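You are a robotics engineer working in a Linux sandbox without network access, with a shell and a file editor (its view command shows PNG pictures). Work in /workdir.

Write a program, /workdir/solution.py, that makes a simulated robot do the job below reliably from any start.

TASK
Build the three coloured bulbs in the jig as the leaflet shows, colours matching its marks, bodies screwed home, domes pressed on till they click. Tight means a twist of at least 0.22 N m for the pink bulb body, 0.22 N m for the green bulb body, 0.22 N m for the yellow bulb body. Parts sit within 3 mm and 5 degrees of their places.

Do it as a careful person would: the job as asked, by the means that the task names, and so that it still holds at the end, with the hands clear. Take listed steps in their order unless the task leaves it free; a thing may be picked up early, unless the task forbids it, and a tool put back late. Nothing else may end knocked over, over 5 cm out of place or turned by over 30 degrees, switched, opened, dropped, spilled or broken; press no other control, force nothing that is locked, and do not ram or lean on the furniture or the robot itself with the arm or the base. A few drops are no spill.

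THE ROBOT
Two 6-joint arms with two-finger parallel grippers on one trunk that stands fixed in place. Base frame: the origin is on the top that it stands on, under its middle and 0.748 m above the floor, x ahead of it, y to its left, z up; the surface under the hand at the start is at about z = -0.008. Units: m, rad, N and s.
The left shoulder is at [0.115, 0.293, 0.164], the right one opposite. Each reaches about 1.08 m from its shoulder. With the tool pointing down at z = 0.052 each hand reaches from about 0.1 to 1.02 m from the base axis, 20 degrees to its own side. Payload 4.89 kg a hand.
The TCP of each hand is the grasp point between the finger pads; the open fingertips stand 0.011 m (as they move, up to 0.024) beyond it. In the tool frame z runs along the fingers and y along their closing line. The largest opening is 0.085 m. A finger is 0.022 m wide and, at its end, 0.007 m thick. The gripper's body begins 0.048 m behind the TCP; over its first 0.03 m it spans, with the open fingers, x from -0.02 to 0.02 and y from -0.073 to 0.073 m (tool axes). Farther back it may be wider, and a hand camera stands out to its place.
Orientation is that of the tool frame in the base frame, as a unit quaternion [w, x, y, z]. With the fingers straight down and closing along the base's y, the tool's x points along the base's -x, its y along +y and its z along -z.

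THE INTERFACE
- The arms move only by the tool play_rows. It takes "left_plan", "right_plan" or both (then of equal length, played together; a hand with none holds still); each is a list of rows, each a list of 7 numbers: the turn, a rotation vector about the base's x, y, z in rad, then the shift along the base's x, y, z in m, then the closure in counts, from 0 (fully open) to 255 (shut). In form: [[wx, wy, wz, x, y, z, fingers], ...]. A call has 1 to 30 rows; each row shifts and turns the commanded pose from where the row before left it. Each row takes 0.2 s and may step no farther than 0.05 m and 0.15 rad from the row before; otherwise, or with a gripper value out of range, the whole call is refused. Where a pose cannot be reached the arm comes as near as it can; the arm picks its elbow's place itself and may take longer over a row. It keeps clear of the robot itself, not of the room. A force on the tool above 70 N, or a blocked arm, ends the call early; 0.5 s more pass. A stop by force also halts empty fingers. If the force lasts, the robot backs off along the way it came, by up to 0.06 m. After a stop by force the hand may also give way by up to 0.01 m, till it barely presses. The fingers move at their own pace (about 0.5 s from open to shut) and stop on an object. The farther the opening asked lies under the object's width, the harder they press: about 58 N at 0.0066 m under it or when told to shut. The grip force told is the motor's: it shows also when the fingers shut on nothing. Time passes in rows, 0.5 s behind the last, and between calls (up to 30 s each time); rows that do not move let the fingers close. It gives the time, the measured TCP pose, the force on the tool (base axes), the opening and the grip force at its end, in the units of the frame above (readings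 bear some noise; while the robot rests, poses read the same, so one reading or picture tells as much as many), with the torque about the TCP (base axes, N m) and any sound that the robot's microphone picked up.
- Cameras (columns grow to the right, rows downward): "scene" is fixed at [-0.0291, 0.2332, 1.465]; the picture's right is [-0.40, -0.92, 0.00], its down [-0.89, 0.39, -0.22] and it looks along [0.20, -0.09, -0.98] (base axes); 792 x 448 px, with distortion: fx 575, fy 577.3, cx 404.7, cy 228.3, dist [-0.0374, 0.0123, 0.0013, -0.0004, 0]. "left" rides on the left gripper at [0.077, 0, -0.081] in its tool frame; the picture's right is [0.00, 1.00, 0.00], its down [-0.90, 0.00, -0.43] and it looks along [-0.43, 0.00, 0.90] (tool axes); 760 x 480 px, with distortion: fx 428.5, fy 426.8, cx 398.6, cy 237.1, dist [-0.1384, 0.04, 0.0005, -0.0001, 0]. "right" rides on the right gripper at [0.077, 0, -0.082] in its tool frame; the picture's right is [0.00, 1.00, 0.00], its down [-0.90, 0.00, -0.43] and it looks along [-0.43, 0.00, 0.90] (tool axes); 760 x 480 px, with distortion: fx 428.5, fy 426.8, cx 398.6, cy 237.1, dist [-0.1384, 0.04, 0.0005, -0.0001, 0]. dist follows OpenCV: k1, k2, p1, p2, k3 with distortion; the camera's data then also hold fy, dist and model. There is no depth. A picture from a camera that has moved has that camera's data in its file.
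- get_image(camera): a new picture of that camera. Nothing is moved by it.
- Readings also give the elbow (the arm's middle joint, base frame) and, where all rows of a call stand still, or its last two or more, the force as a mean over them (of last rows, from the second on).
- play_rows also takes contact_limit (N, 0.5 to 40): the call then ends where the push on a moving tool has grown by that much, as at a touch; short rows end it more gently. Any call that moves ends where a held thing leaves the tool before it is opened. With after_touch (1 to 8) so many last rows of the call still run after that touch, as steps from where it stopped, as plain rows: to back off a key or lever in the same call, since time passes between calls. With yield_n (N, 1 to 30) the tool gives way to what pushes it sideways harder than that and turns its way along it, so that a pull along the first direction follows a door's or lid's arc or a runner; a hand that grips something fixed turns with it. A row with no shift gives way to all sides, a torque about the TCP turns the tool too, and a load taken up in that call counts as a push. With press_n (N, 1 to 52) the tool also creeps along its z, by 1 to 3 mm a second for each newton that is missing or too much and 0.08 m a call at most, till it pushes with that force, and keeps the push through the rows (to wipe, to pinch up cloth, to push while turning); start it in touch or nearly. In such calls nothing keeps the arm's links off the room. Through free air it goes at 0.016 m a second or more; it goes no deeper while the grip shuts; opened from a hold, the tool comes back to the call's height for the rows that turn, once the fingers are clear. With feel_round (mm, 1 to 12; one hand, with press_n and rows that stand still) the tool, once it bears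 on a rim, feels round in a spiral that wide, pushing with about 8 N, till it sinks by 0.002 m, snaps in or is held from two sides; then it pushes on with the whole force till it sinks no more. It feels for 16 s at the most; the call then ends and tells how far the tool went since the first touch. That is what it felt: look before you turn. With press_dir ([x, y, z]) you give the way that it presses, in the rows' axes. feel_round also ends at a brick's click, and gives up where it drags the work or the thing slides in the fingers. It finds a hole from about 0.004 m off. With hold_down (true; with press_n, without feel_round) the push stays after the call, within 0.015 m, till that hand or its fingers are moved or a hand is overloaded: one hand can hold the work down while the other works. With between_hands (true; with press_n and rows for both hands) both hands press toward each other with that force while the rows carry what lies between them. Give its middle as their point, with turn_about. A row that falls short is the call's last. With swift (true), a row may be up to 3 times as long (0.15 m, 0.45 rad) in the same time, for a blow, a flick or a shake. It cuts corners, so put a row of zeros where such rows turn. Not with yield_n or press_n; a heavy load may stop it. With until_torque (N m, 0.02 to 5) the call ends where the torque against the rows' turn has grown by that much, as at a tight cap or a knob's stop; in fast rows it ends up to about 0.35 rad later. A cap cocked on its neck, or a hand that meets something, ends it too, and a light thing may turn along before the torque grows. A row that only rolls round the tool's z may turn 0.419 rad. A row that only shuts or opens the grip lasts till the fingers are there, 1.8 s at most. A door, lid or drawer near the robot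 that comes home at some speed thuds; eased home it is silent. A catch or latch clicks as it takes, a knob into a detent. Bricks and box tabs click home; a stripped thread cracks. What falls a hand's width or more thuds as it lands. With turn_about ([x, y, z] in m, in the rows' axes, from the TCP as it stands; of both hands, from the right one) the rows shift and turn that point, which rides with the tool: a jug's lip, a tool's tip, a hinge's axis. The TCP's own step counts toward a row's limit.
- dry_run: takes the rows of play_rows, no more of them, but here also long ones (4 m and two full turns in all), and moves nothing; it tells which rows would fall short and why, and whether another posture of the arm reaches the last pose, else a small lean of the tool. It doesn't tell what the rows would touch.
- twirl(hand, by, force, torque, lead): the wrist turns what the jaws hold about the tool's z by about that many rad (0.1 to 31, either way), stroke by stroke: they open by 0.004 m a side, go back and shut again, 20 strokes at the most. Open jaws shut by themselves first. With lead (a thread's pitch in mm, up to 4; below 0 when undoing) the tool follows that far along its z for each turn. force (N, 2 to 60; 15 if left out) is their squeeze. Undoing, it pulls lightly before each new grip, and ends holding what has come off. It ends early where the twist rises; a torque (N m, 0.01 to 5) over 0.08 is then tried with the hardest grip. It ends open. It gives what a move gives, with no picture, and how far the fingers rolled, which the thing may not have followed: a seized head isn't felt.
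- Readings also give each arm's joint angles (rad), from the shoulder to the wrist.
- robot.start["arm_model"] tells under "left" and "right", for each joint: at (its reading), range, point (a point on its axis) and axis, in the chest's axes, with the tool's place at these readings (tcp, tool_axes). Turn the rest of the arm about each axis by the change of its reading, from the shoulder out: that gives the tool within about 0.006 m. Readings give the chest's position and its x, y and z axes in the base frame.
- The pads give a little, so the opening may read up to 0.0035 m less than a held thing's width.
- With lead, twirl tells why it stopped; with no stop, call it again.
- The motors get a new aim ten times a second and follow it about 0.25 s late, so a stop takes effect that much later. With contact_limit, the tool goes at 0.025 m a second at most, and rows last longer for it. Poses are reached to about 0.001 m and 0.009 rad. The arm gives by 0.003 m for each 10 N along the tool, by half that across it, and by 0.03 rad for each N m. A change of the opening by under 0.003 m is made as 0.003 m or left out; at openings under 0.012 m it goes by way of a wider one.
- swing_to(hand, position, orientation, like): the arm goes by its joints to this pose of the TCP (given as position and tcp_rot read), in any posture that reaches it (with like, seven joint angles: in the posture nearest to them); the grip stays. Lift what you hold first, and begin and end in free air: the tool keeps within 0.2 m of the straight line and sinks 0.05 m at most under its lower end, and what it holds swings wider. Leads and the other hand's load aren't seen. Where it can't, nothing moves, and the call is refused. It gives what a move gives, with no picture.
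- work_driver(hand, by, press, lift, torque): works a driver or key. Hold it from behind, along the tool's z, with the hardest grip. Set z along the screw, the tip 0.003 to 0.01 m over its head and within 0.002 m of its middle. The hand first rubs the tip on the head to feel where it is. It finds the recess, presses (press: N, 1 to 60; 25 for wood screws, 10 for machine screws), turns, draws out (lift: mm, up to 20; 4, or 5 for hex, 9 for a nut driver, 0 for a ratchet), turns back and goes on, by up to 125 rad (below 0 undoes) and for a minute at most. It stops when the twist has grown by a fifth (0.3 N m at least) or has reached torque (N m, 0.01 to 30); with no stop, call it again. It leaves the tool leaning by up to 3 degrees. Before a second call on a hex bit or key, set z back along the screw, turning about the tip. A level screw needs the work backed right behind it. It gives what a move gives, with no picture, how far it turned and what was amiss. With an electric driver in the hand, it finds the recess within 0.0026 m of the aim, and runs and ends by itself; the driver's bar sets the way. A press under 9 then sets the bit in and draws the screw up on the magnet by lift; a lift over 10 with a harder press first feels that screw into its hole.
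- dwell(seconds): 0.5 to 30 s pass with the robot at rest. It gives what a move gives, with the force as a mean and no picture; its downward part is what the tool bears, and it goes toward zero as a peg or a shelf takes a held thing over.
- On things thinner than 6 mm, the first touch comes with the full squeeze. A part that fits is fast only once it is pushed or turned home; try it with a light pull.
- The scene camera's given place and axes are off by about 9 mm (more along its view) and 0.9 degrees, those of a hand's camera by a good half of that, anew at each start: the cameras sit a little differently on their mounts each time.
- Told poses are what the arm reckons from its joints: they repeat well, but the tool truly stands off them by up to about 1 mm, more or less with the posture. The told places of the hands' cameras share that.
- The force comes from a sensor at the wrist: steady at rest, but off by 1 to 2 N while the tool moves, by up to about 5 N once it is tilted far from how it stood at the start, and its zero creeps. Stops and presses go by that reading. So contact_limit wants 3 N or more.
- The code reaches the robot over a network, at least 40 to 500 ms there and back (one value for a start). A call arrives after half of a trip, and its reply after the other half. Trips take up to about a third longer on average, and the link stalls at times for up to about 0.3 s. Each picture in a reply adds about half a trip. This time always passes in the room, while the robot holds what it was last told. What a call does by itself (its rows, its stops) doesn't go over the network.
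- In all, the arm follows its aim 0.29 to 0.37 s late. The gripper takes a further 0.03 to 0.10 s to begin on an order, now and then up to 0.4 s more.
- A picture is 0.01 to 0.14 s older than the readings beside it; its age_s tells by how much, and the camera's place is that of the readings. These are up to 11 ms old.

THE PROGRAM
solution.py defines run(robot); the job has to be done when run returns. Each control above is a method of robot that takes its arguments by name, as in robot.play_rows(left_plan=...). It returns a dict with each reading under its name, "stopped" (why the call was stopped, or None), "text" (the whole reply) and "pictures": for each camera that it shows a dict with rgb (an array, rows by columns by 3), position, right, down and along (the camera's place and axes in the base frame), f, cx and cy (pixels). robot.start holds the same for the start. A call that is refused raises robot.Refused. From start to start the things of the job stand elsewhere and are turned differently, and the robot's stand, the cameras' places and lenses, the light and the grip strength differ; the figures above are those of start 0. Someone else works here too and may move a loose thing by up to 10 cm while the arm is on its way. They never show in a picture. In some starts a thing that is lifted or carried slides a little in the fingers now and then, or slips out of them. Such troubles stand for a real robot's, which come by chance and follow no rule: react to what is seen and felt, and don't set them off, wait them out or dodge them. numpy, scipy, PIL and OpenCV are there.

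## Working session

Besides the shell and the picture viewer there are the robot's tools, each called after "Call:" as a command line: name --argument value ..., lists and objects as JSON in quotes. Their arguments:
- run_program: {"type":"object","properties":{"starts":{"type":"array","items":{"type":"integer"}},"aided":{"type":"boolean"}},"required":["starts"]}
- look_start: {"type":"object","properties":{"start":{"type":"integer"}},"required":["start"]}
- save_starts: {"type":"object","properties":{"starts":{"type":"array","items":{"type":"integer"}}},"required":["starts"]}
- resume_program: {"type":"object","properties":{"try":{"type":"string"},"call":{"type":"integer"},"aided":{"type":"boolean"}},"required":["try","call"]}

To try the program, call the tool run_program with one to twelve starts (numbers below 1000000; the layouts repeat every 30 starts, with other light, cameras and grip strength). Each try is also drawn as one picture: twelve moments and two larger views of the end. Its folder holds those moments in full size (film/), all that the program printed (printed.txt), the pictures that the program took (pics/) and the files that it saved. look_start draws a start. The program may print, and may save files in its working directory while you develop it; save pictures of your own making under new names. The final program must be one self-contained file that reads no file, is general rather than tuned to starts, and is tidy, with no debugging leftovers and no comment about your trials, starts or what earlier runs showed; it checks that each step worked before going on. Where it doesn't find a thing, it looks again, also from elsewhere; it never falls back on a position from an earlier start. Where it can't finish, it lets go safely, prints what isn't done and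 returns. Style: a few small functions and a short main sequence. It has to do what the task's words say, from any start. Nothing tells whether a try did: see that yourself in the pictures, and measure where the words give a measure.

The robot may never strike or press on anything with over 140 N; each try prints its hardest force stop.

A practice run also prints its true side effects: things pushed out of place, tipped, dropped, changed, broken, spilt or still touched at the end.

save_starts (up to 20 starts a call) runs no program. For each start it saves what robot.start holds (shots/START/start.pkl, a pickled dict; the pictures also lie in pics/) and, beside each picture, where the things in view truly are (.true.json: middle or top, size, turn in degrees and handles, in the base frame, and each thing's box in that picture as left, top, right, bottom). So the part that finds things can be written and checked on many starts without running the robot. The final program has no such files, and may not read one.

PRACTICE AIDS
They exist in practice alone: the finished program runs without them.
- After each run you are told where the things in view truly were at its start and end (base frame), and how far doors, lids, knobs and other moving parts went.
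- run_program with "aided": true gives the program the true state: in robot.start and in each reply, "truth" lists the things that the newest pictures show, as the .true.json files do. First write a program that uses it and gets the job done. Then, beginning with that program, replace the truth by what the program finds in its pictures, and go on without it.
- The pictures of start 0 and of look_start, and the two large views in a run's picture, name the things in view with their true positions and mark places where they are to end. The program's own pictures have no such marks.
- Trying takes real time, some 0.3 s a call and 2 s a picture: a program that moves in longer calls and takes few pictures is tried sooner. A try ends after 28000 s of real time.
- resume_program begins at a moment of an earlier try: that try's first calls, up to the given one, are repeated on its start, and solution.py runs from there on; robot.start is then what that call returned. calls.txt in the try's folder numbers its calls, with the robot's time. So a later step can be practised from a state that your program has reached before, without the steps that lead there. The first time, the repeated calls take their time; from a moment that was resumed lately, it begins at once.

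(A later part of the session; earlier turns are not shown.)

```bash
cd /workdir && cat src/70_grasp.py src/80_job.py
```

```text
# ---------------------------------------------------------------- picking up and setting down

HEADINGS = turn("z", np.arange(24) * np.pi / 12)
UPSIDE_DOWN = 1.75


def grasp_poses(thing, grip, rotations, depth, table):
    """Tool poses with those rotations whose fingertips reach so deep past the grip, as far as they may."""
    across, along = rotations[..., 0], rotations[..., 2]
    tips = to_world(thing.pose, UP * grip.height) + along * depth
    floor = thing.pose[2, 3] + grip.lowest if lean(thing.pose) < 0.1 else table + 0.003
    lack = np.maximum(floor - tips[:, 2:] + 0.011 * abs(across[:, 2:]), 0)
    aside = across * np.clip(3 * lack * across[:, 2:], -0.006, 0.006)
    return pose_of(tips + aside + UP * (lack - aside[:, 2:]) - along * fingertip(grip.width), rotations)


def backed_off(poses, kind, extra=0.0):
    """The poses drawn back until the fingertips are clear of such a part."""
    return poses @ pose_of(-UP * (max(kind.height - kind.grips[0].lowest, kind.radius) + 0.012 + extra))


def grasps(thing, table):
    """Batches of grasps across the thing's axis, the best first: their merit, grip, tool poses and each pose's share of the merit."""
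    slants = np.arange(0, min(lean(thing.pose) + 0.8, 3.15), np.pi / 20)
    best = lean(thing.pose) * (1 if lean(thing.pose) > UPSIDE_DOWN else 0.6)
    grips = thing.kind.grips if lean(thing.pose) < 0.1 else sorted(thing.kind.grips, key=lambda grip: -grip.width)
    batches = [(np.exp(-(slant - best) ** 2) * (0.6 if slant else 1) * 0.4 ** rank * merit, grip, slant, depth)
               for rank, grip in enumerate(grips) for slant in slants for depth, merit in ((0.014, 1), (0.007, 0.8), (0.003, 0.55))]
    for merit, grip, slant, depth in sorted(batches, key=lambda batch: -batch[0]):
        rotations = np.vstack([thing.pose[:3, :3] @ HEADINGS @ turn("y", way) @ DOWNWARD for way in {slant, -slant}])
        poses = grasp_poses(thing, grip, rotations[(rotations[:, 2, 2] < -0.2) & (abs(rotations[:, 2, 1]) < 0.7)], depth, table)
        balls = hand_balls(grip.width)
        centres = to_local(thing.pose, to_world(poses, balls[:, :3]))
        fits = (thing.kind.distance(centres) > balls[:, 3] - 0.0027).all(1)
        stands = (centres[..., 2] > 1.25 * balls[:, 3] + 0.003).all(1) | (min(slant, best) > UPSIDE_DOWN)
        if fits.any():
            yield merit, grip, poses[fits], (np.where(stands, 1, 0.25) * (1 - poses[:, 2, 1] ** 2))[fits]


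def plan_grasp(bench, thing, failed):
    """The hand, the grip, the tool's pose and the opening that leave the most room round the thing."""
    best = (0, None)
    for merit, grip, poses, shares in grasps(thing, bench.table):
        if best[0] > merit:
            break
        merit *= shares * 0.3 ** sum(abs(poses[:, :3, 1] @ old[:3, 1]) > 0.9 for old in failed)
        for hand in bench.hands:
            stretch = np.linalg.norm(to_world(MIRROR[hand.side], thing.middle) - HUB)
            handy = 1 - 0.4 * max(stretch - 0.5, 0) - 0.01 * abs(joints_for(hand.side, poses)[0][:, 5])
            shut = hand.clearance(poses, grip.width, ignore=[thing])
            for play in (0.022, 0.012, 0.007) if shut.max() > 0 else ():
                room = np.min([shut] + [hand.clearance(stage, grip.width + play, ignore=[thing])
                                        for stage in (poses, poses @ pose_of(-UP * 0.016), backed_off(poses, thing.kind))], 0)
                worth = np.tanh(room / 0.006) * merit * handy * (0.56 + 20 * play)
                best = max(best, (worth.max(), (hand, grip, poses[worth.argmax()], grip.width + play)), key=lambda choice: choice[0])
    if best[1] is None:
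        raise Trouble(f"no hand can get at the {thing.name}")
    return best[1]


def confirm(hand, thing, leeway):
    """Check in a new view that the thing is still in its place, and note that place exactly."""
    spread = ON_TABLE if lean(thing.pose) < 0.1 else [0.03, 0.03, 0.03, 0.005, 0.005, 0.001]
    view = hand.look()
    seen = fitted(thing, [view], spread, hand.bench.around(thing), reaches=(12, 8, 5, 3, 2))
    if seen.score < 0.45 or np.linalg.norm(seen.middle - thing.middle) > leeway:
        raise Trouble(f"the {thing.name} is not where it was")
    thing.pose = seen.pose


def take_hold(hand, thing, grip, grasp, opening):
    grasp = np.linalg.inv(thing.pose) @ grasp
    hand.open_to(opening)
    hand.travel(backed_off(thing.pose @ grasp, thing.kind))
    confirm(hand, thing, 0.006)
    hand.slide(backed_off(thing.pose @ grasp, thing.kind, -0.004))
    if hand.feel(thing.pose @ grasp):
        raise Trouble(f"the fingers touched something beside the {thing.name}")
    confirm(hand, thing, 0.004)
    hand.close_on(grip)
    hand.load = replace(thing, pose=np.linalg.inv(hand.pose) @ thing.pose)
    hand.load.pose[1, 3] -= hand.load.middle[1]


def lift(hand):
    foot = (hand.pose @ hand.load.pose)[2, 3] - hand.bench.table
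    if hand.feel(raised(hand.aim, 0.025 if foot < 0.02 else 0.045), 0.005, 25):
        raise Trouble(f"the {hand.load.name} does not come up")


def fit_load(hand, view, guess, spread, squashes, reaches=(16, 10, 6, 3, 2)):
    """The load, with its pose in the tool's frame, fitted to the view from a guess and scored strictly."""
    fits = []
    for squash in squashes:
        shape = np.linalg.inv(guess) @ np.diag([1, 1 - squash, 1, 1]) @ guess
        seen = fitted(replace(hand.load, pose=hand.pose @ guess @ shape), [view], spread, (), hand.pose[:3, :3], reaches)
        pose = np.linalg.inv(hand.pose) @ seen.pose @ np.linalg.inv(shape)
        fits.append(replace(seen, pose=pose, score=(seen.score + support(seen, [view], strictness=2.2)) / 2))
    return best_of(fits)


def slid_poses(hand, view):
    """Guesses at how the load has slid in the fingers, by its colours in the view."""
    def poses(rows):
        return pose_of(rows[..., 3:], Rotation.from_rotvec(rows[..., :3]).as_matrix()) @ hand.load.pose

    def rate(rows):
        return agreement(spots, hand.pose @ poses(rows), [view]) - 0.003 * ((rows / SLIDING) ** 2).sum(1)
    spots, rng = part_pattern(hand.load.kind, hand.load.colour), np.random.default_rng(0)
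    return (poses(climb(rate, rng.normal(size=(12, 6)) * SLIDING, SLIDING / 3, 1 + i % 4)) for i in range(40))


def check_load(hand, view):
    """Measure how the held thing sits in the fingers; it counts as having slid only where that fits better."""
    load, squashes = hand.load, hand.load.kind.squashes
    seen = fit_load(hand, view, load.pose, GRIPPED, squashes, (6, 4, 2.5, 2))
    slid = fit_load(hand, view, load.pose, SLIDING, squashes)
    if slid.score > seen.score + (0.01 if np.linalg.norm(slid.middle - seen.middle) > 0.0012 else 0.08):
        seen = slid
    for guess in slid_poses(hand, view) if seen.score < 0.85 else ():
        if fit_load(hand, view, guess, SLIDING, squashes[len(squashes) // 2:][:1]).score > 0.7 * seen.score:
            slid = fit_load(hand, view, guess, SLIDING, squashes)
            seen = slid if slid.score > seen.score + 0.04 else seen
    if seen.score < 0.4 or not hand.holds():
        raise Trouble(f"the {load.name} is not in the fingers as it should be")
    load.pose = seen.pose


def is_straight(load, within=0.35):
    """Whether the load's axis runs along the fingers."""
    return load.pose[2, 2] < -np.cos(within)


def poses_over(hand, point, turns=HEADINGS, leaning=0.0):
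    """Tool poses that stand the load on a point, upright or with so much lean."""
    axis = hand.load.pose[:3, 2]
    up = axis * np.cos(leaning) + unit(axis * axis[2] - UP) * np.sin(leaning)
    rotations = turns @ Rotation.align_vectors(UP, hand.pose[:3, :3] @ up)[0].as_matrix() @ hand.pose[:3, :3]
    lowest = (hand.load.kind.corners @ [-np.sin(leaning), np.cos(leaning)]).min()
    return pose_of(point - UP * lowest - rotations @ hand.load.pose[:3, 3], rotations)


def let_go(hand, kind):
    hand.load = None
    hand.open_to(min(hand.opening + 0.012, WIDE))
    hand.slide(backed_off(hand.aim, kind, 0.01), 0.008)


def meeting_place(giver, holds):
    """A pose for the giver at which the other hand gets at the load with ease, and which of the holds that one takes."""
    def ease(hand, poses, other_at=None):
        return np.minimum(hand.clearance(poses, WIDE, other_at=other_at), 0.04) * np.sin(joints_for(hand.side, poses)[0][:, 4])
    places = pose_of([0.31, 0, 0.3], (HEADINGS[:, None] @ turn("y", np.pi / 2) @ HEADINGS[::2]).reshape(-1, 3, 3))
    offers = places @ np.linalg.inv(giver.load.pose)
    choices = [(min(own, ease(giver.other, place @ hold[None])[0], ease(giver.other, place @ raised(hold, 0.08)[None], offer)[0]), offer, hold)
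               for place, offer, own in zip(places, offers, ease(giver, offers)) if own > 0 for hold in holds]
    return max(choices, key=lambda choice: choice[0])[1:]


def hand_over(giver):
    """Pass a load that is held from its foot's side to the other hand, which takes it from the top."""
    taker, load, grip = giver.other, giver.load, giver.load.kind.grips[0]
    crosswise = turn("z", np.arctan2(load.pose[1, 1], load.pose[1, 0])) @ HEADINGS[::12] @ DOWNWARD
    offer, hold = meeting_place(giver, pose_of(UP * (grip.lowest + fingertip(grip.width)), crosswise))
    giver.travel(offer)
    check_load(giver, giver.look())
    thing = replace(load, pose=giver.pose @ load.pose)
    try:
        take_hold(taker, thing, grip, thing.pose @ hold, grip.width + 0.022)
    finally:
        spare = giver if taker.load else taker
        let_go(spare, load.kind)
        spare.park()
    return taker


def free_spot(hand, away):
    """A roomy place on the table about so far away, the least lean that the load can be given there, and the tool's pose for it."""
    bench, kind = hand.bench, hand.load.kind
    spots = np.array([(x, y, bench.table) for x in np.arange(0.14, 0.56, 0.03) for y in np.arange(-0.57, 0.58, 0.03)
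                      if np.hypot(x - HUB[0], abs(y) + HUB[1]) > 0.33 and np.linalg.norm(bench.middle[:2] - [x, y]) < 0.48])
    room = np.min([distance_to(solid, spots + UP * 0.02) for solid in bench.solids()], 0)
    stretch = np.linalg.norm(to_world(MIRROR[hand.side], spots) - HUB, axis=1)
    cost = abs(np.hypot(*(spots - hand.pose[:3, 3]).T[:2]) - away) - 10 * np.minimum(room, 0.075) + 3 * np.maximum(stretch, 0.75)
    for leaning in (0, 1.2) if kind.height > 2 * kind.radius else (0, 0.6, 0.8, 1.0, 1.2):
        for spot in spots[np.argsort(cost)[:60]]:
            poses = poses_over(hand, spot, leaning=leaning)
            room = np.min([hand.clearance(stage, hand.opening + 0.014, hand.load) for stage in
                           (poses, raised(poses, 0.02), backed_off(poses, kind, 0.01))], 0)
            if room.max() > 0.01:
                return spot, leaning, poses[(np.minimum(room, 0.02) + 0.001 * HEADINGS[:, 0, 0]).argmax()]
    raise Trouble(f"there is no place to set the {hand.load.name} down")


def set_down(hand, away=0.0):
    """Put the load on a free part of the table, as upright as the hand can."""
    with suppress(Trouble):
        check_load(hand, hand.look())
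    if not is_straight(hand.load, UPSIDE_DOWN):
        hand = hand_over(hand)
    spot, leaning, pose = free_spot(hand, away)
    hand.travel(raised(pose, 0.03))
    with suppress(Trouble):
        check_load(hand, hand.look())
    pose = poses_over(hand, spot, np.eye(3), leaning)
    hand.slide(raised(pose, 0.025), 0.005)
    if hand.feel(raised(pose, 0.008)):
        hand.slide(raised(pose, 0.04), 0.005)
        raise Trouble(f"something lies under the {hand.load.name}")
    hand.feel(raised(pose, -0.002), 0.0015, 3)
    thing = replace(hand.load, pose=pose_of(spot))
    let_go(hand, thing.kind)
    if leaning:
        hand.bench.search(thing, spot)
    else:
        hand.bench.loose.append(thing)


def empty_hands(bench):
    """Set down what the hands hold; failing that, lower it until it rests on something."""
    for away in (0, 0.12, 0.2):
        for hand in filter(Hand.is_laden, bench.hands):
            with suppress(Trouble):
                set_down(hand, away)
    for hand in filter(Hand.is_laden, bench.hands):
        with suppress(Trouble):
            hand.feel(raised(hand.aim, bench.table - hand.aim[2, 3]))
            let_go(hand, hand.load.kind)
    for hand in bench.hands:
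        hand.load = None


# ---------------------------------------------------------------- building

PITCH, TIGHT, HARDEST_PRESS = 0.0038, 0.44, 54
FACET = np.pi / 5


def seat_of(hand, bulb, kind, view):
    """Where the view puts the foot of the next part on the bulb."""
    base = bulb[:2][-1]
    others = hand.bench.around(base) + [replace(hand.load, pose=hand.pose @ hand.load.pose)]
    seen = fitted(base, [view], [1e-5, 1e-5, 1e-5, 0.002, 0.002, 1e-5], others)
    if seen.score < 0.4 or np.linalg.norm(seen.middle - base.middle) > 0.004:
        raise Trouble(f"the {base.name} is not as it was")
    return np.r_[seen.pose[:2, 3], hand.bench.table + kind.seat]


def carry_to(hand, bulb):
    """Bring the load over the bulb, a little aside so that the camera sees both."""
    kind = hand.load.kind
    poses = poses_over(hand, bulb[0].pose[:3, 3] + UP * kind.seat)
    above = raised(poses, kind.entry + 0.018) @ pose_of([-0.012, 0, 0])
    room = np.minimum(hand.clearance(poses, hand.opening + 0.014, ignore=bulb), hand.clearance(above, hand.opening, hand.load))
    roll, now = joints_for(hand.side, poses)[0][:, 5], joints_for(hand.side, hand.pose[None])[0][0, 5]
    hand.travel(above[(np.minimum(room, 0.012) - 0.0005 * abs(roll - now) - 0.001 * abs(roll)).argmax()])


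def insert(hand, bulb):
    """Lower the load into its place until it rests there; later attempts aim a little aside and push harder."""
    kind = hand.load.kind
    carry_to(hand, bulb)
    above = hand.aim
    for attempt in range(6):
        view = hand.look()
        check_load(hand, view)
        if not is_straight(hand.load):
            raise Trouble(f"the {hand.load.name} has turned in the fingers")
        nudge = swept(np.array([0.0007 * max(attempt - 1, 0) ** 0.5, 0]), 2.4 * attempt)
        push = 5 if kind is DOME else 5 + 2 * attempt
        pose = poses_over(hand, seat_of(hand, bulb, kind, view) + nudge, np.eye(3))
        hand.slide(raised(pose, kind.entry + 0.004), 0.007)
        touched = hand.feel(raised(pose, 0.007), 0.004, push) or hand.feel(raised(pose, -kind.leeway - push / 2500), 0.0015, push)
        if touched and abs(hand.pose[2, 3] - pose[2, 3]) < kind.leeway:
            return
        hand.slide(raised(pose, kind.entry + 0.004), 0.007)
        hand.slide(above, 0.007)
    raise Trouble(f"the {hand.load.name} does not go in")


def screw_home(hand):
    """Turn the held body clockwise, stroke by stroke, until it takes the full twist."""
    axis = (hand.pose @ hand.load.pose)[:3, 3]
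    hand.load = None

    def turned(angles, lead=PITCH):
        poses = pose_of(axis - np.outer(angles, UP) * lead / (2 * np.pi), turn("z", -angles)) @ pose_of(-axis) @ hand.aim
        return poses[np.cumprod(hand.clearance(poses, hand.grip.width + 0.014) > 0.002, dtype=bool)]

    careful = twist = 0
    for _ in range(200):
        stroke = turned(np.arange(1, 48) * 0.12)
        if not len(stroke):
            hand.open_to(hand.grip.width + 0.014)
            back = turned(-np.arange(1, 46) * FACET / 5, 0)
            hand.arrive([hand.aim, *back[:len(back) // 5 * 5]])
            hand.close_on(hand.grip)
        elif not careful:
            careful = 0 if hand.play(stroke, until_torque=0.1) else 5
        else:
            hand.play(turned(np.full(3, 0.012 if twist < 0.17 else 0.008)))
            twist = hand.read("ft_torque")[2]
            if twist > TIGHT and hand.play([hand.aim] * 2) and hand.read("ft_torque")[2] > TIGHT - 0.06:
                return
            careful = 5 if twist > 0.07 else careful - 1
    raise Trouble("the bulb body does not get tight")


def press_home(hand, dome, since):
    """Press on the dome's top with shut fingers, ever harder by the arm's give, until it has clicked."""
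    def clicked():
        return any("snap" in text or "click" in text for text in hand.bench.replies[since:])
    above, top = hand.aim, pose_of(to_world(dome.pose, UP * DOME.height) + UP * fingertip(0), hand.aim[:3, :3])
    hand.open_to(0)
    hand.slide(raised(top, 0.008), 0.005)
    touched = hand.feel(raised(top, -0.005), 0.0015, 3)
    for _ in range(14):
        if touched and not clicked() and hand.read("force")[2] < HARDEST_PRESS:
            touched = hand.play([raised(hand.aim, -0.0015), *[raised(hand.aim, -0.003)] * 3])
    hand.play(hand.line(raised(top, 0.015), 0.005))
    hand.slide(above, 0.008)
    hand.open_to(WIDE)
    if not clicked():
        raise Trouble(f"the {dome.name} does not click")


def check_built(hand, bulb, thing):
    """Look that the part sits in its place on the bulb, and note that place exactly."""
    thing.pose = raised(hand.bench.seat(bulb, thing.kind), -thing.kind.travel)
    seen = fitted(thing, [hand.look()], [0.02, 0.02, 1e-5, 0.002, 0.002, 0.001], hand.bench.around(thing))
    if seen.score < 0.4 or lean(seen.pose) > 0.08 or np.linalg.norm(seen.middle - thing.middle) > 0.003:
        raise Trouble(f"the {thing.name} does not sit right")
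    thing.pose[:2, 3] = to_world(seen.pose, UP * thing.kind.height)[:2]


def in_place(bench, thing, bulb):
    x, y, z = to_local(bench.seat(bulb, thing.kind), thing.pose[:3, 3])
    return np.hypot(x, y) < 0.003 and -0.003 - thing.kind.travel < z < 0.003 and lean(thing.pose) < 0.1


def choose(bench, kind, colour):
    """The loose part for a bulb that is nearest to it."""
    for looks in (SECOND_SURVEY, None):
        parts = [thing for thing in bench.loose if thing.kind is kind and thing.colour in (colour, "")]
        if parts:
            return min(parts, key=lambda thing: np.linalg.norm(thing.middle - bench.bulbs[colour][0].middle))
        if looks:
            bench.notice(bench.survey(looks))
    raise Trouble(f"no {kind.name} is to be found for the {colour} bulb")


def recover(hand, thing):
    """Empty the hands, take them out of the way and find the thing again."""
    bench, known = hand.bench, len(hand.bench.loose)
    empty_hands(bench)
    if len(bench.loose) > known:
        return
    if hand.aim[2, 3] < 0.16:
        with suppress(Trouble):
            let_go(hand, thing.kind)
    point = thing.middle if thing in bench.loose else np.r_[hand.pose[:2, 3], bench.table]
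    bench.loose = [other for other in bench.loose if other is not thing]
    hand.rise()
    bench.search(thing, point)


def build(bench, kind, colour):
    """Put one part on a bulb and make it fast."""
    bulb, failed, since = bench.bulbs[colour], [], len(bench.replies)
    for _ in range(10):
        if bench.knocks > 1:
            raise Trouble("something unseen is in the arms' way")
        thing = choose(bench, kind, colour)
        hand, grip, grasp, opening = plan_grasp(bench, thing, failed)
        try:
            hand.other.park()
            take_hold(hand, thing, grip, grasp, opening)
            bench.loose.remove(thing)
            if not in_place(bench, thing, bulb):
                lift(hand)
                if not is_straight(hand.load, 0.1) or grip is not kind.grips[0]:
                    set_down(hand)
                    continue
                insert(hand, bulb)
            if kind is BODY:
                screw_home(hand)
            let_go(hand, kind)
            check_built(hand, bulb, thing)
            if kind is DOME:
                press_home(hand, thing, since)
                check_built(hand, bulb, thing)
            return bulb.append(thing)
        except Trouble as trouble:
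            print(f"Trying again: {trouble}.")
            failed.append(grasp)
            recover(hand, thing)
    raise Trouble(f"the {kind.name} could not be put on the {colour} bulb")


def build_stage(bench, kind):
    """Add that kind of part to each bulb that is ready for it; parts that lie by the jig come first, while there is room."""
    lying = [thing.colour for thing in bench.loose if thing.kind is kind and lean(thing.pose) > 0.1]
    for colour in sorted(COLOURS, key=lambda colour: colour not in lying):
        if len(bench.bulbs[colour]) == STAGES.index(kind) + 1:
            try:
                build(bench, kind, colour)
            except Trouble as trouble:
                print(f"Giving up the {colour} bulb: {trouble}.")
                withdraw(bench)


def withdraw(bench):
    """Empty the hands and take them clear of the work."""
    empty_hands(bench)
    for hand in bench.hands:
        with suppress(Trouble):
            hand.park()


def run(robot):
    bench = Bench(robot)
    try:
        bench.explore()
        for kind in STAGES:
            build_stage(bench, kind)
    except Trouble as trouble:
        print(f"Giving up: {trouble}.")
    withdraw(bench)
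    undone = [f"the {colour} bulb's {kind.name}" for colour in COLOURS for kind in STAGES[len(bench.bulbs.get(colour, [])[1:]):]]
    print(f"Not done: {', '.join(undone)}." if undone else "All three bulbs are built.")
```

```bash
cd /workdir && cat dev.py drop.py ed.py tmp/probe.py; ls runs
```

```text
# ---- development logging (never part of the final file)
import time as _t, pickle as _p, traceback as _tb
_L=[]; _B=[None]; _V=[]
def _log(*a): _L.append(f"{_B[0].reading['t']:7.1f} c{_N[0]} "+' '.join(str(x) for x in a))
_N=[0]; _TR=[[]]
def _mm(v): return (np.asarray(v)*1000).round(1).tolist()
def _true(t):
    c=[u for u in _TR[0] if u['name']==t.name]
    if not c: return ''
    u=min(c,key=lambda u:np.linalg.norm(t.middle-u['centre'])); return f"| true {u['centre']} tilt {u['tilt']} err {_mm(t.middle-u['centre'])}"
def _wrap(name,fmt,owner=None):
    f=getattr(owner,name) if owner else globals()[name]
    def g(*a,**k):
        try: r=f(*a,**k)
        except Trouble as e:
            if not getattr(e,'told',0): e.told=1; _log('TROUBLE in',name,':',e,_S[-3:],[(h.pose[:3,3].round(3).tolist(),h.opening,float(h.read('finger_force'))) for h in _B[0].hands if h.pose[0,3]>-.15])
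            raise
        s=fmt(r,*a,**k)
        if s is not None: _log(name,s)
        return r
    setattr(owner,name,g) if owner else globals().__setitem__(name,g)
import sys as _s
def _fit(r,t,views,*a,**k):
    who=_s._getframe(2).f_code.co_name
    if who=='fit_load': pass
    elif who!='part_near': return f"{who} {t.name} sc {r.score:.2f} d {_mm(r.middle-t.middle)} lean {np.degrees(lean(r.pose)):.1f} {_true(r)}"
_S=[]
_wrap('fitted',_fit)
def _cl(r,h,v):
    t=replace(h.load,pose=h.pose@h.load.pose); s=f"{t.name} sc {' '.join(_S[:2])} {max(_S)} lean {np.degrees(lean(t.pose)):.1f} {h.opening} {h.read('finger_force')} {_true(t)}"; _S.clear(); return s
_wrap('fit_load',lambda r,*a:_S.append(f'{r.score:.2f}'))
_wrap('check_load',_cl)
_wrap('calibrate',lambda r,h,v,j:f"{h.side} {len(v)} {h.camera_error.round(4)} {r[:3,3].round(4)}")
_wrap('find_fixture',lambda r,f,v,*a:f"{r[0][:2,3].round(3)} {r[1]:.2f}" if len(v)>1 else None)
_wrap('find_parts',lambda r,k,c,*a:f"{c} {k.name} "+' '.join(f"{t.middle.round(3)} {np.degrees(lean(t.pose)):.0f} sc {t.score:.2f}" for t in r))
_wrap('plan_grasp',lambda r,b,t,*a:f"==== {t.name} {t.middle.round(3)} {r[0].side} tilt {np.degrees(np.arccos(np.clip(-r[2][2,2],-1,1))):.0f} open {r[3]:.3f}")
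_wrap('feel',lambda r,h,p,*a,**k:f"{r} off {_mm(h.pose[:3,3]-p[:3,3])} F {h.read('force')}",Hand)
_wrap('close_on',lambda r,h,*a:f"{h.opening} {h.read('finger_force')}",Hand)
_wrap('winding_route',lambda r,*a:len(r),Router)
_wrap('look',lambda r,h:_V.append(dict(n=_N[0],side=h.side,pose=h.pose,opening=h.opening,err=h.camera_error.copy(),errs={u.side:u.camera_error for u in h.bench.hands},truth=_TR[0],table=h.bench.table,things=[(t.kind.name,t.colour,t.pose.copy()) for t in h.bench.things()],load=h.load and (h.load.kind.name,h.load.colour,h.load.pose.copy()),fixed=h.bench.fixed)),Hand)
_wrap('screw_home',lambda r,h,*a:f"T {h.read('ft_torque')} F {h.read('force')}")
for _n in ('take_hold','lift','recover','insert','set_down','press_home','check_built','let_go','hand_over','free_spot'): _wrap(_n,lambda *a,**k:None)
_init=Bench.__init__
def _i(s,robot): _B[0]=s; _init(s,robot)
Bench.__init__=_i
_run=run
def run(robot):
    class R:
        def __getattr__(s,k):
            f=getattr(robot,k)
            if k not in('play_rows','get_image','dwell','dry_run'): return f
            def g(**kw):
                _N[0]+=1; r=f(**kw); _TR[0]=r.get('truth',_TR[0])
                if k=='play_rows':
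                    sd='left' if 'left_plan' in kw else 'right'; tx=r['text']
                    if 'heard' in tx: _log('HEARD',tx[tx.index('heard'):][:50].split('\n')[0],len(kw[sd+'_plan']))
                    if 'until_torque' in kw: _log('turn',len(kw[sd+'_plan']),(r['stopped'] or '')[:18],r[sd+'_ft_torque'],r[sd+'_force'])
                    elif _s._getframe(3).f_code.co_name=='screw_home': _L[-1]+=f" {r[sd+'_ft_torque'][2]}"
                    elif r['stopped'] and 'contact_limit' not in kw: _log('STOPPED',r['stopped'][:150])
                return r
            return g
    t0=_t.time()
    try: _run(R()); end='END'
    except Exception: end='CRASH '+_tb.format_exc()
    b=_B[0]; _V[-1].update(errs={u.side:u.camera_error for u in b.hands},last=dict(table=b.table,fixed=b.fixed,things=[(t.kind.name,t.colour,t.pose.copy()) for t in b.things()],hands={u.side:(u.pose,u.opening) for u in b.hands}))
    _log(end); open('log.txt','w').write('\n'.join(_L)); _p.dump(_V,open('views.pkl','wb'))
    LF=[t['centre'] for v in _V for t in v['truth'] if t['name']=='leaflet']
    print(end[-150:],'leaflet moved',np.ptp(LF,axis=0).max().round(3) if LF else '?',[len(b)-1 for b in _B[0].bulbs.values()],'cpu',round(_t.process_time()),'wall',round(_t.time()-t0),'MB',__import__('resource').getrusage(0).ru_maxrss//1024)


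# ---- development only: drop one part of each kind on purpose, to try the recovery
_ins=insert; _done=set(); _rng=[None]
def insert(hand,bulb):
    k=hand.load.kind
    if _rng[0] is None: _rng[0]=np.random.default_rng(int(abs(bulb[0].pose[1,3])*1e6))
    if k in _done: return _ins(hand,bulb)
    _done.add(k); rng=_rng[0]; spot,_,pose=free_spot(hand,0.1)
    for _ in range(200):
        tilt=rng.choice([0.3,1.3,2.0,2.0]); p=pose_of(spot+UP*rng.uniform(.1,.24 if tilt>1.5 else .16),turn('z',rng.uniform(-3,3))@turn('y',tilt)@DOWNWARD)
        if hand.clearance(p[None],WIDE)[0]>.02: break
    hand.travel(p); _log('DROP',hand.load.name,tilt,p[:3,3].round(3)); l,hand.load=hand.load,None; hand.open_to(WIDE); hand.play([hand.aim]*10); hand.load=l
    raise Trouble('dropped '+l.name)
import glob,re
def sub(a,b,files=None):
    hit=[f for f in (files or sorted(glob.glob('/workdir/src/*.py'))) if a in open(f).read()]
    assert len(hit)==1 and open(hit[0]).read().count(a)==1,(hit,a[:60])
    s=open(hit[0]).read(); open(hit[0],'w').write(s.replace(a,b))
def redef(new,name=None):
    """replace a top-level function or a method by its new text"""
    new=new.strip('\n'); m=re.search(r'^( *)def (\w+)',name or new,re.M); ind,name=m.groups()
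    pat=re.compile(rf'^{ind}def {name}\(.*\n(?:(?:\n)*{ind} +.*(?:\n|$))*',re.M)
    hit=[f for f in sorted(glob.glob('/workdir/src/*.py')) if pat.search(open(f).read())]
    assert len(hit)==1,(name,hit); s=open(hit[0]).read(); assert len(pat.findall(s))==1,name
    open(hit[0],'w').write(pat.sub(lambda m:new+'\n',s))


def run(robot):
    b=Bench(robot); h=b.hands[1]
    print(h.read('joint angles'),h.other.read('joint angles'),h.pose[:3].round(3).tolist())
    for name,goal in (('up',raised(h.aim,.025)),('back',h.aim@pose_of(-UP*.025)),('zero',h.aim)):
        P=h.line(goal,0.005); rows=[[*map(float,change_between(a,c)),152] for a,c in zip([h.aim]+P,P)]
        print(name,robot.dry_run(right_plan=rows)['text'][:300])
    robot.dwell(seconds=.5)
002_start1
004_start0
005_start0
007_start0
008_start0
009_start0
010_start0
011_start4
012_start1
012_start2
012_start3
012_start5
012_start7
012_start8
013_start15
013_start20
013_start4
013_start9
014_start0
014_start9
015_start0
015_start3
015_start5
015_start9
016_start15
016_start20
016_start3
016_start9
017_start11
017_start15
017_start17
017_start2
017_start20
017_start22
017_start4
017_start7
018_start11
019_start31
019_start38
019_start40
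019_start42
019_start43
019_start44
019_start46
019_start66
019_start83
019_start94
020_start31
021_start31
021_start38
021_start42
021_start43
021_start44
021_start46
021_start48
021_start83
022_start21
022_start24
022_start25
022_start27
022_start49
022_start56
022_start58
022_start59
023_start30
023_start33
023_start35
023_start39
023_start52
023_start57
024_start30
025_start30
026_start35
```

```bash
cd /workdir && cat t_sim.py t_state.py stats.py lg.sh lf.sh; cat t_dry.py
```

```text
"""kinematic dry run of the building stage: python t_sim.py run seed..."""
from t_plan import *
import lab,io,contextlib
class F(Fake):
    def play_rows(s,**k):
        r=Fake.play_rows(s,**k); r.update(stopped=None,text='snap')
        for side in ('left','right'):
            if side+'_plan' in k: s.st[side+'_opening']=r[side+'_opening']=.085*(1-k[side+'_plan'][-1][6]/255)+s.sq.get(side,0)
        return r
def close_on(h,g): h.grip=g; h.open_to(g.width)
def insert(h,bulb):
    carry_to(h,bulb); h.slide(poses_over(h,bulb[0].pose[:3,3]+UP*h.load.kind.seat,np.eye(3)))
def built(h,bulb,t): t.pose=raised(h.bench.seat(bulb,t.kind),-t.kind.travel)
def search(b,t,p):
    b.look_round(p); b.loose.append(replace(t,pose=resting(t.kind,np.array([*p[:2],0,1.2*(t.kind is BODY),1.]),b.table)))
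def rec(h,t): raise
_fs=free_spot; _w=Router.winding_route
def fs(h,a): r=_fs(h,a); print(f'[down {h.load.name} g{h.grip.width} rel{np.degrees(np.arccos(-h.load.pose[2,2])):.0f} lean{r[1]}]',end=''); return r
def w(r): t0=time.time(); print('[rrt',end=''); o=_w(r); print(f' {time.time()-t0:.0f}s]',end=''); return o
Hand.close_on=close_on; Hand.look=lambda h:type('v',(),dict(locate=lambda s,p:(0,0,1)))(); Bench.search=search; Router.winding_route=w
lab.insert=insert; lab.check_built=built; lab.recover=rec; lab.free_spot=fs
lab.confirm=lab.check_load=lab.screw_home=lab.press_home=lambda *a:None
def sim(run,seed,flip=0):
    V=pickle.load(open(f'runs/{run}/views.pkl','rb')); n=next((v['n'] for v in V if len(v['things'])==15),10**6)
    f=F(0); f.sq={}
    for s in('left','right'):
        p=tool_pose(s,PARKED); f.st[s+'_position']=p[:3,3]; f.st[s+'_tcp_rot']=Rotation.from_matrix(p[:3,:3]).as_quat(scalar_first=True)
    f.start=dict(f.st); b=Bench(f); restore(b,V,n); rng=np.random.default_rng(seed); t0=time.time(); print(run,seed,end=' ')
    for t in b.loose if seed else []:
        for _ in range(50):
            p=t.middle[:2]+rng.uniform(-.08,.08,2); u=replace(t,pose=resting(t.kind,np.array([*p,0,rng.choice(t.kind.leans) if rng.random()<flip else 0,rng.uniform(-3,3)]),b.table))
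            if lean(u.pose)<.1: u.pose=pose_of(u.pose[:3,3])
            if min(distance_to(s,u.hull()).min() for s in b.solids([t]))>.008 and np.hypot(p[0]-.06,abs(p[1])-.42)>.125: t.pose=u.pose; break
    for kind in STAGES:
        lying=[t.colour for t in b.loose if t.kind is kind and lean(t.pose)>.1]
        for c in sorted(COLOURS,key=lambda c:c not in lying):
            t=choose(b,kind,c)
            try: build(b,kind,c)
            except Trouble as e: print('FAIL',e,t.name,t.middle,round(float(lean(t.pose)),1)); return b
    for h in b.hands: h.park()
    print('ok rows',f.rows,'%.0fs'%(time.time()-t0))
if __name__=='__main__':
    for run in sys.argv[1].split(','):
        for seed in sys.argv[3:]: sim(run,int(seed),float(sys.argv[2]))
from t_plan import *
def at(run,n):
    b,V=bench(run,n); v=[u for u in V if u['n']<=n][-1]; h=b.hands[v['side']=='right']; p=v['pose']
    b.reading[h.side+'_position']=p[:3,3]; b.reading[h.side+'_tcp_rot']=Rotation.from_matrix(p[:3,:3]).as_quat(scalar_first=True); b.reading[h.side+'_opening']=v['opening']; h.aim=p
    if v['load']: k,c,q=v['load']; h.load=Thing(KINDS[k],c,q.copy())
    return b,h,V
import re,sys,glob,collections,numpy as np
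D=collections.defaultdict(list)
for f in sorted(sum([glob.glob(f'runs/{a}*/log.txt') for a in sys.argv[1:]],[])):
    L=open(f).read(); run=f.split('/')[1].split('start')[1]
    for who,name,sc in re.findall(r'fitted (confirm|seat_of|check_built) (?:pink |green |yellow )?(.*?) sc ([\d.]+)',L): D[who+' '+name].append((float(sc),run))
    for name,sc in re.findall(r'c\d+ check_load (?:pink |green |yellow )?(.*?) sc \S+ \S+ (\S+)',L): D['load '+name].append((float(sc),run))
    for name,rest in re.findall(r'find_parts \w* (.*?) (\[.*)',L): D['find '+name]+=[(float(s),run) for s in re.findall(r'sc ([\d.]+)',rest)]
    for t in re.findall(r'screw_home T \[ *\S+ +\S+ +([\d.-]+)',L): D['torque'].append((float(t),run))
    for part in L.split('====')[1:]:
        n=part.count('seat_of')
        if n>1: print(run,part[:22],n,'attempts',re.findall(r'feel True off \[.*?, .*?, (.*?)\]',part))
for k,v in sorted(D.items()): v.sort(); print(k,len(v),v[:3],v[len(v)//2][0],v[-1][0])
#!/bin/sh
# lg.sh run [before] [after]
grep -B${2:-3} -A${3:-3} -E "TROUBLE|STOPPED" runs/$1/log.txt | sed -e 's/| true \[[^]]*\]//; s/(the readings.*measured one//; s/fitted //' | cut -c1-220
#!/bin/sh
# lf.sh run 'from pattern' lines
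awk "/$2/{f=1} f" runs/$1/log.txt | sed -e 's/| true \[[^]]*\]//; s/fitted //; s/(the readings.*measured one//; s/; the commanded pose.*//; s/bulb //g; s/^ *[0-9.]* //; s/stopped in row//' | cut -c1-150 | grep -v -E 'feel False|notice_on' | head -${3:-30}
from t_plan import *
import re,collections
D=pickle.load(open('runs/025_start30/dry.pkl','rb'))
b,_=bench('022_start21'); b.loose=[]; b.fixed=[]; b.bulbs={}; b.table=-1
def short(t):
    m=re.search(r'fall short: row ([\d, ]+)',t); return [int(x) for x in m.group(1).split(',')] if m else []
if __name__=='__main__':
  print(collections.Counter(re.sub(r'[-\d.]+(, [-\d.]+)*','#',t)[:170] for _,_,t in D).most_common(20))
  bad=0
  for side,J,t in D:
    h=b.hands[side=='right']; P=tool_pose(side,J); c=h.clearance(P,.085); s=short(t)
    if s and (c[:s[0]]>0).all():
        i=s[0]-1; C,R=h.balls(P[i:i+1],.085); C=C[0]; G=np.linalg.norm(C[32:,None]-C[None,:29],axis=2)-R[32:,None]-R[:29]; G[-5:-3]=1
        a,k=np.unravel_index(G.argmin(),G.shape); bad+=1
        if bad<45: print(side,J[i].round(2),c[i].round(3),len(s),'min',G.min().round(3),a-len(G),k,re.search(r'\(row \d+: (.{25})',t).group(1))
  print(bad)
```

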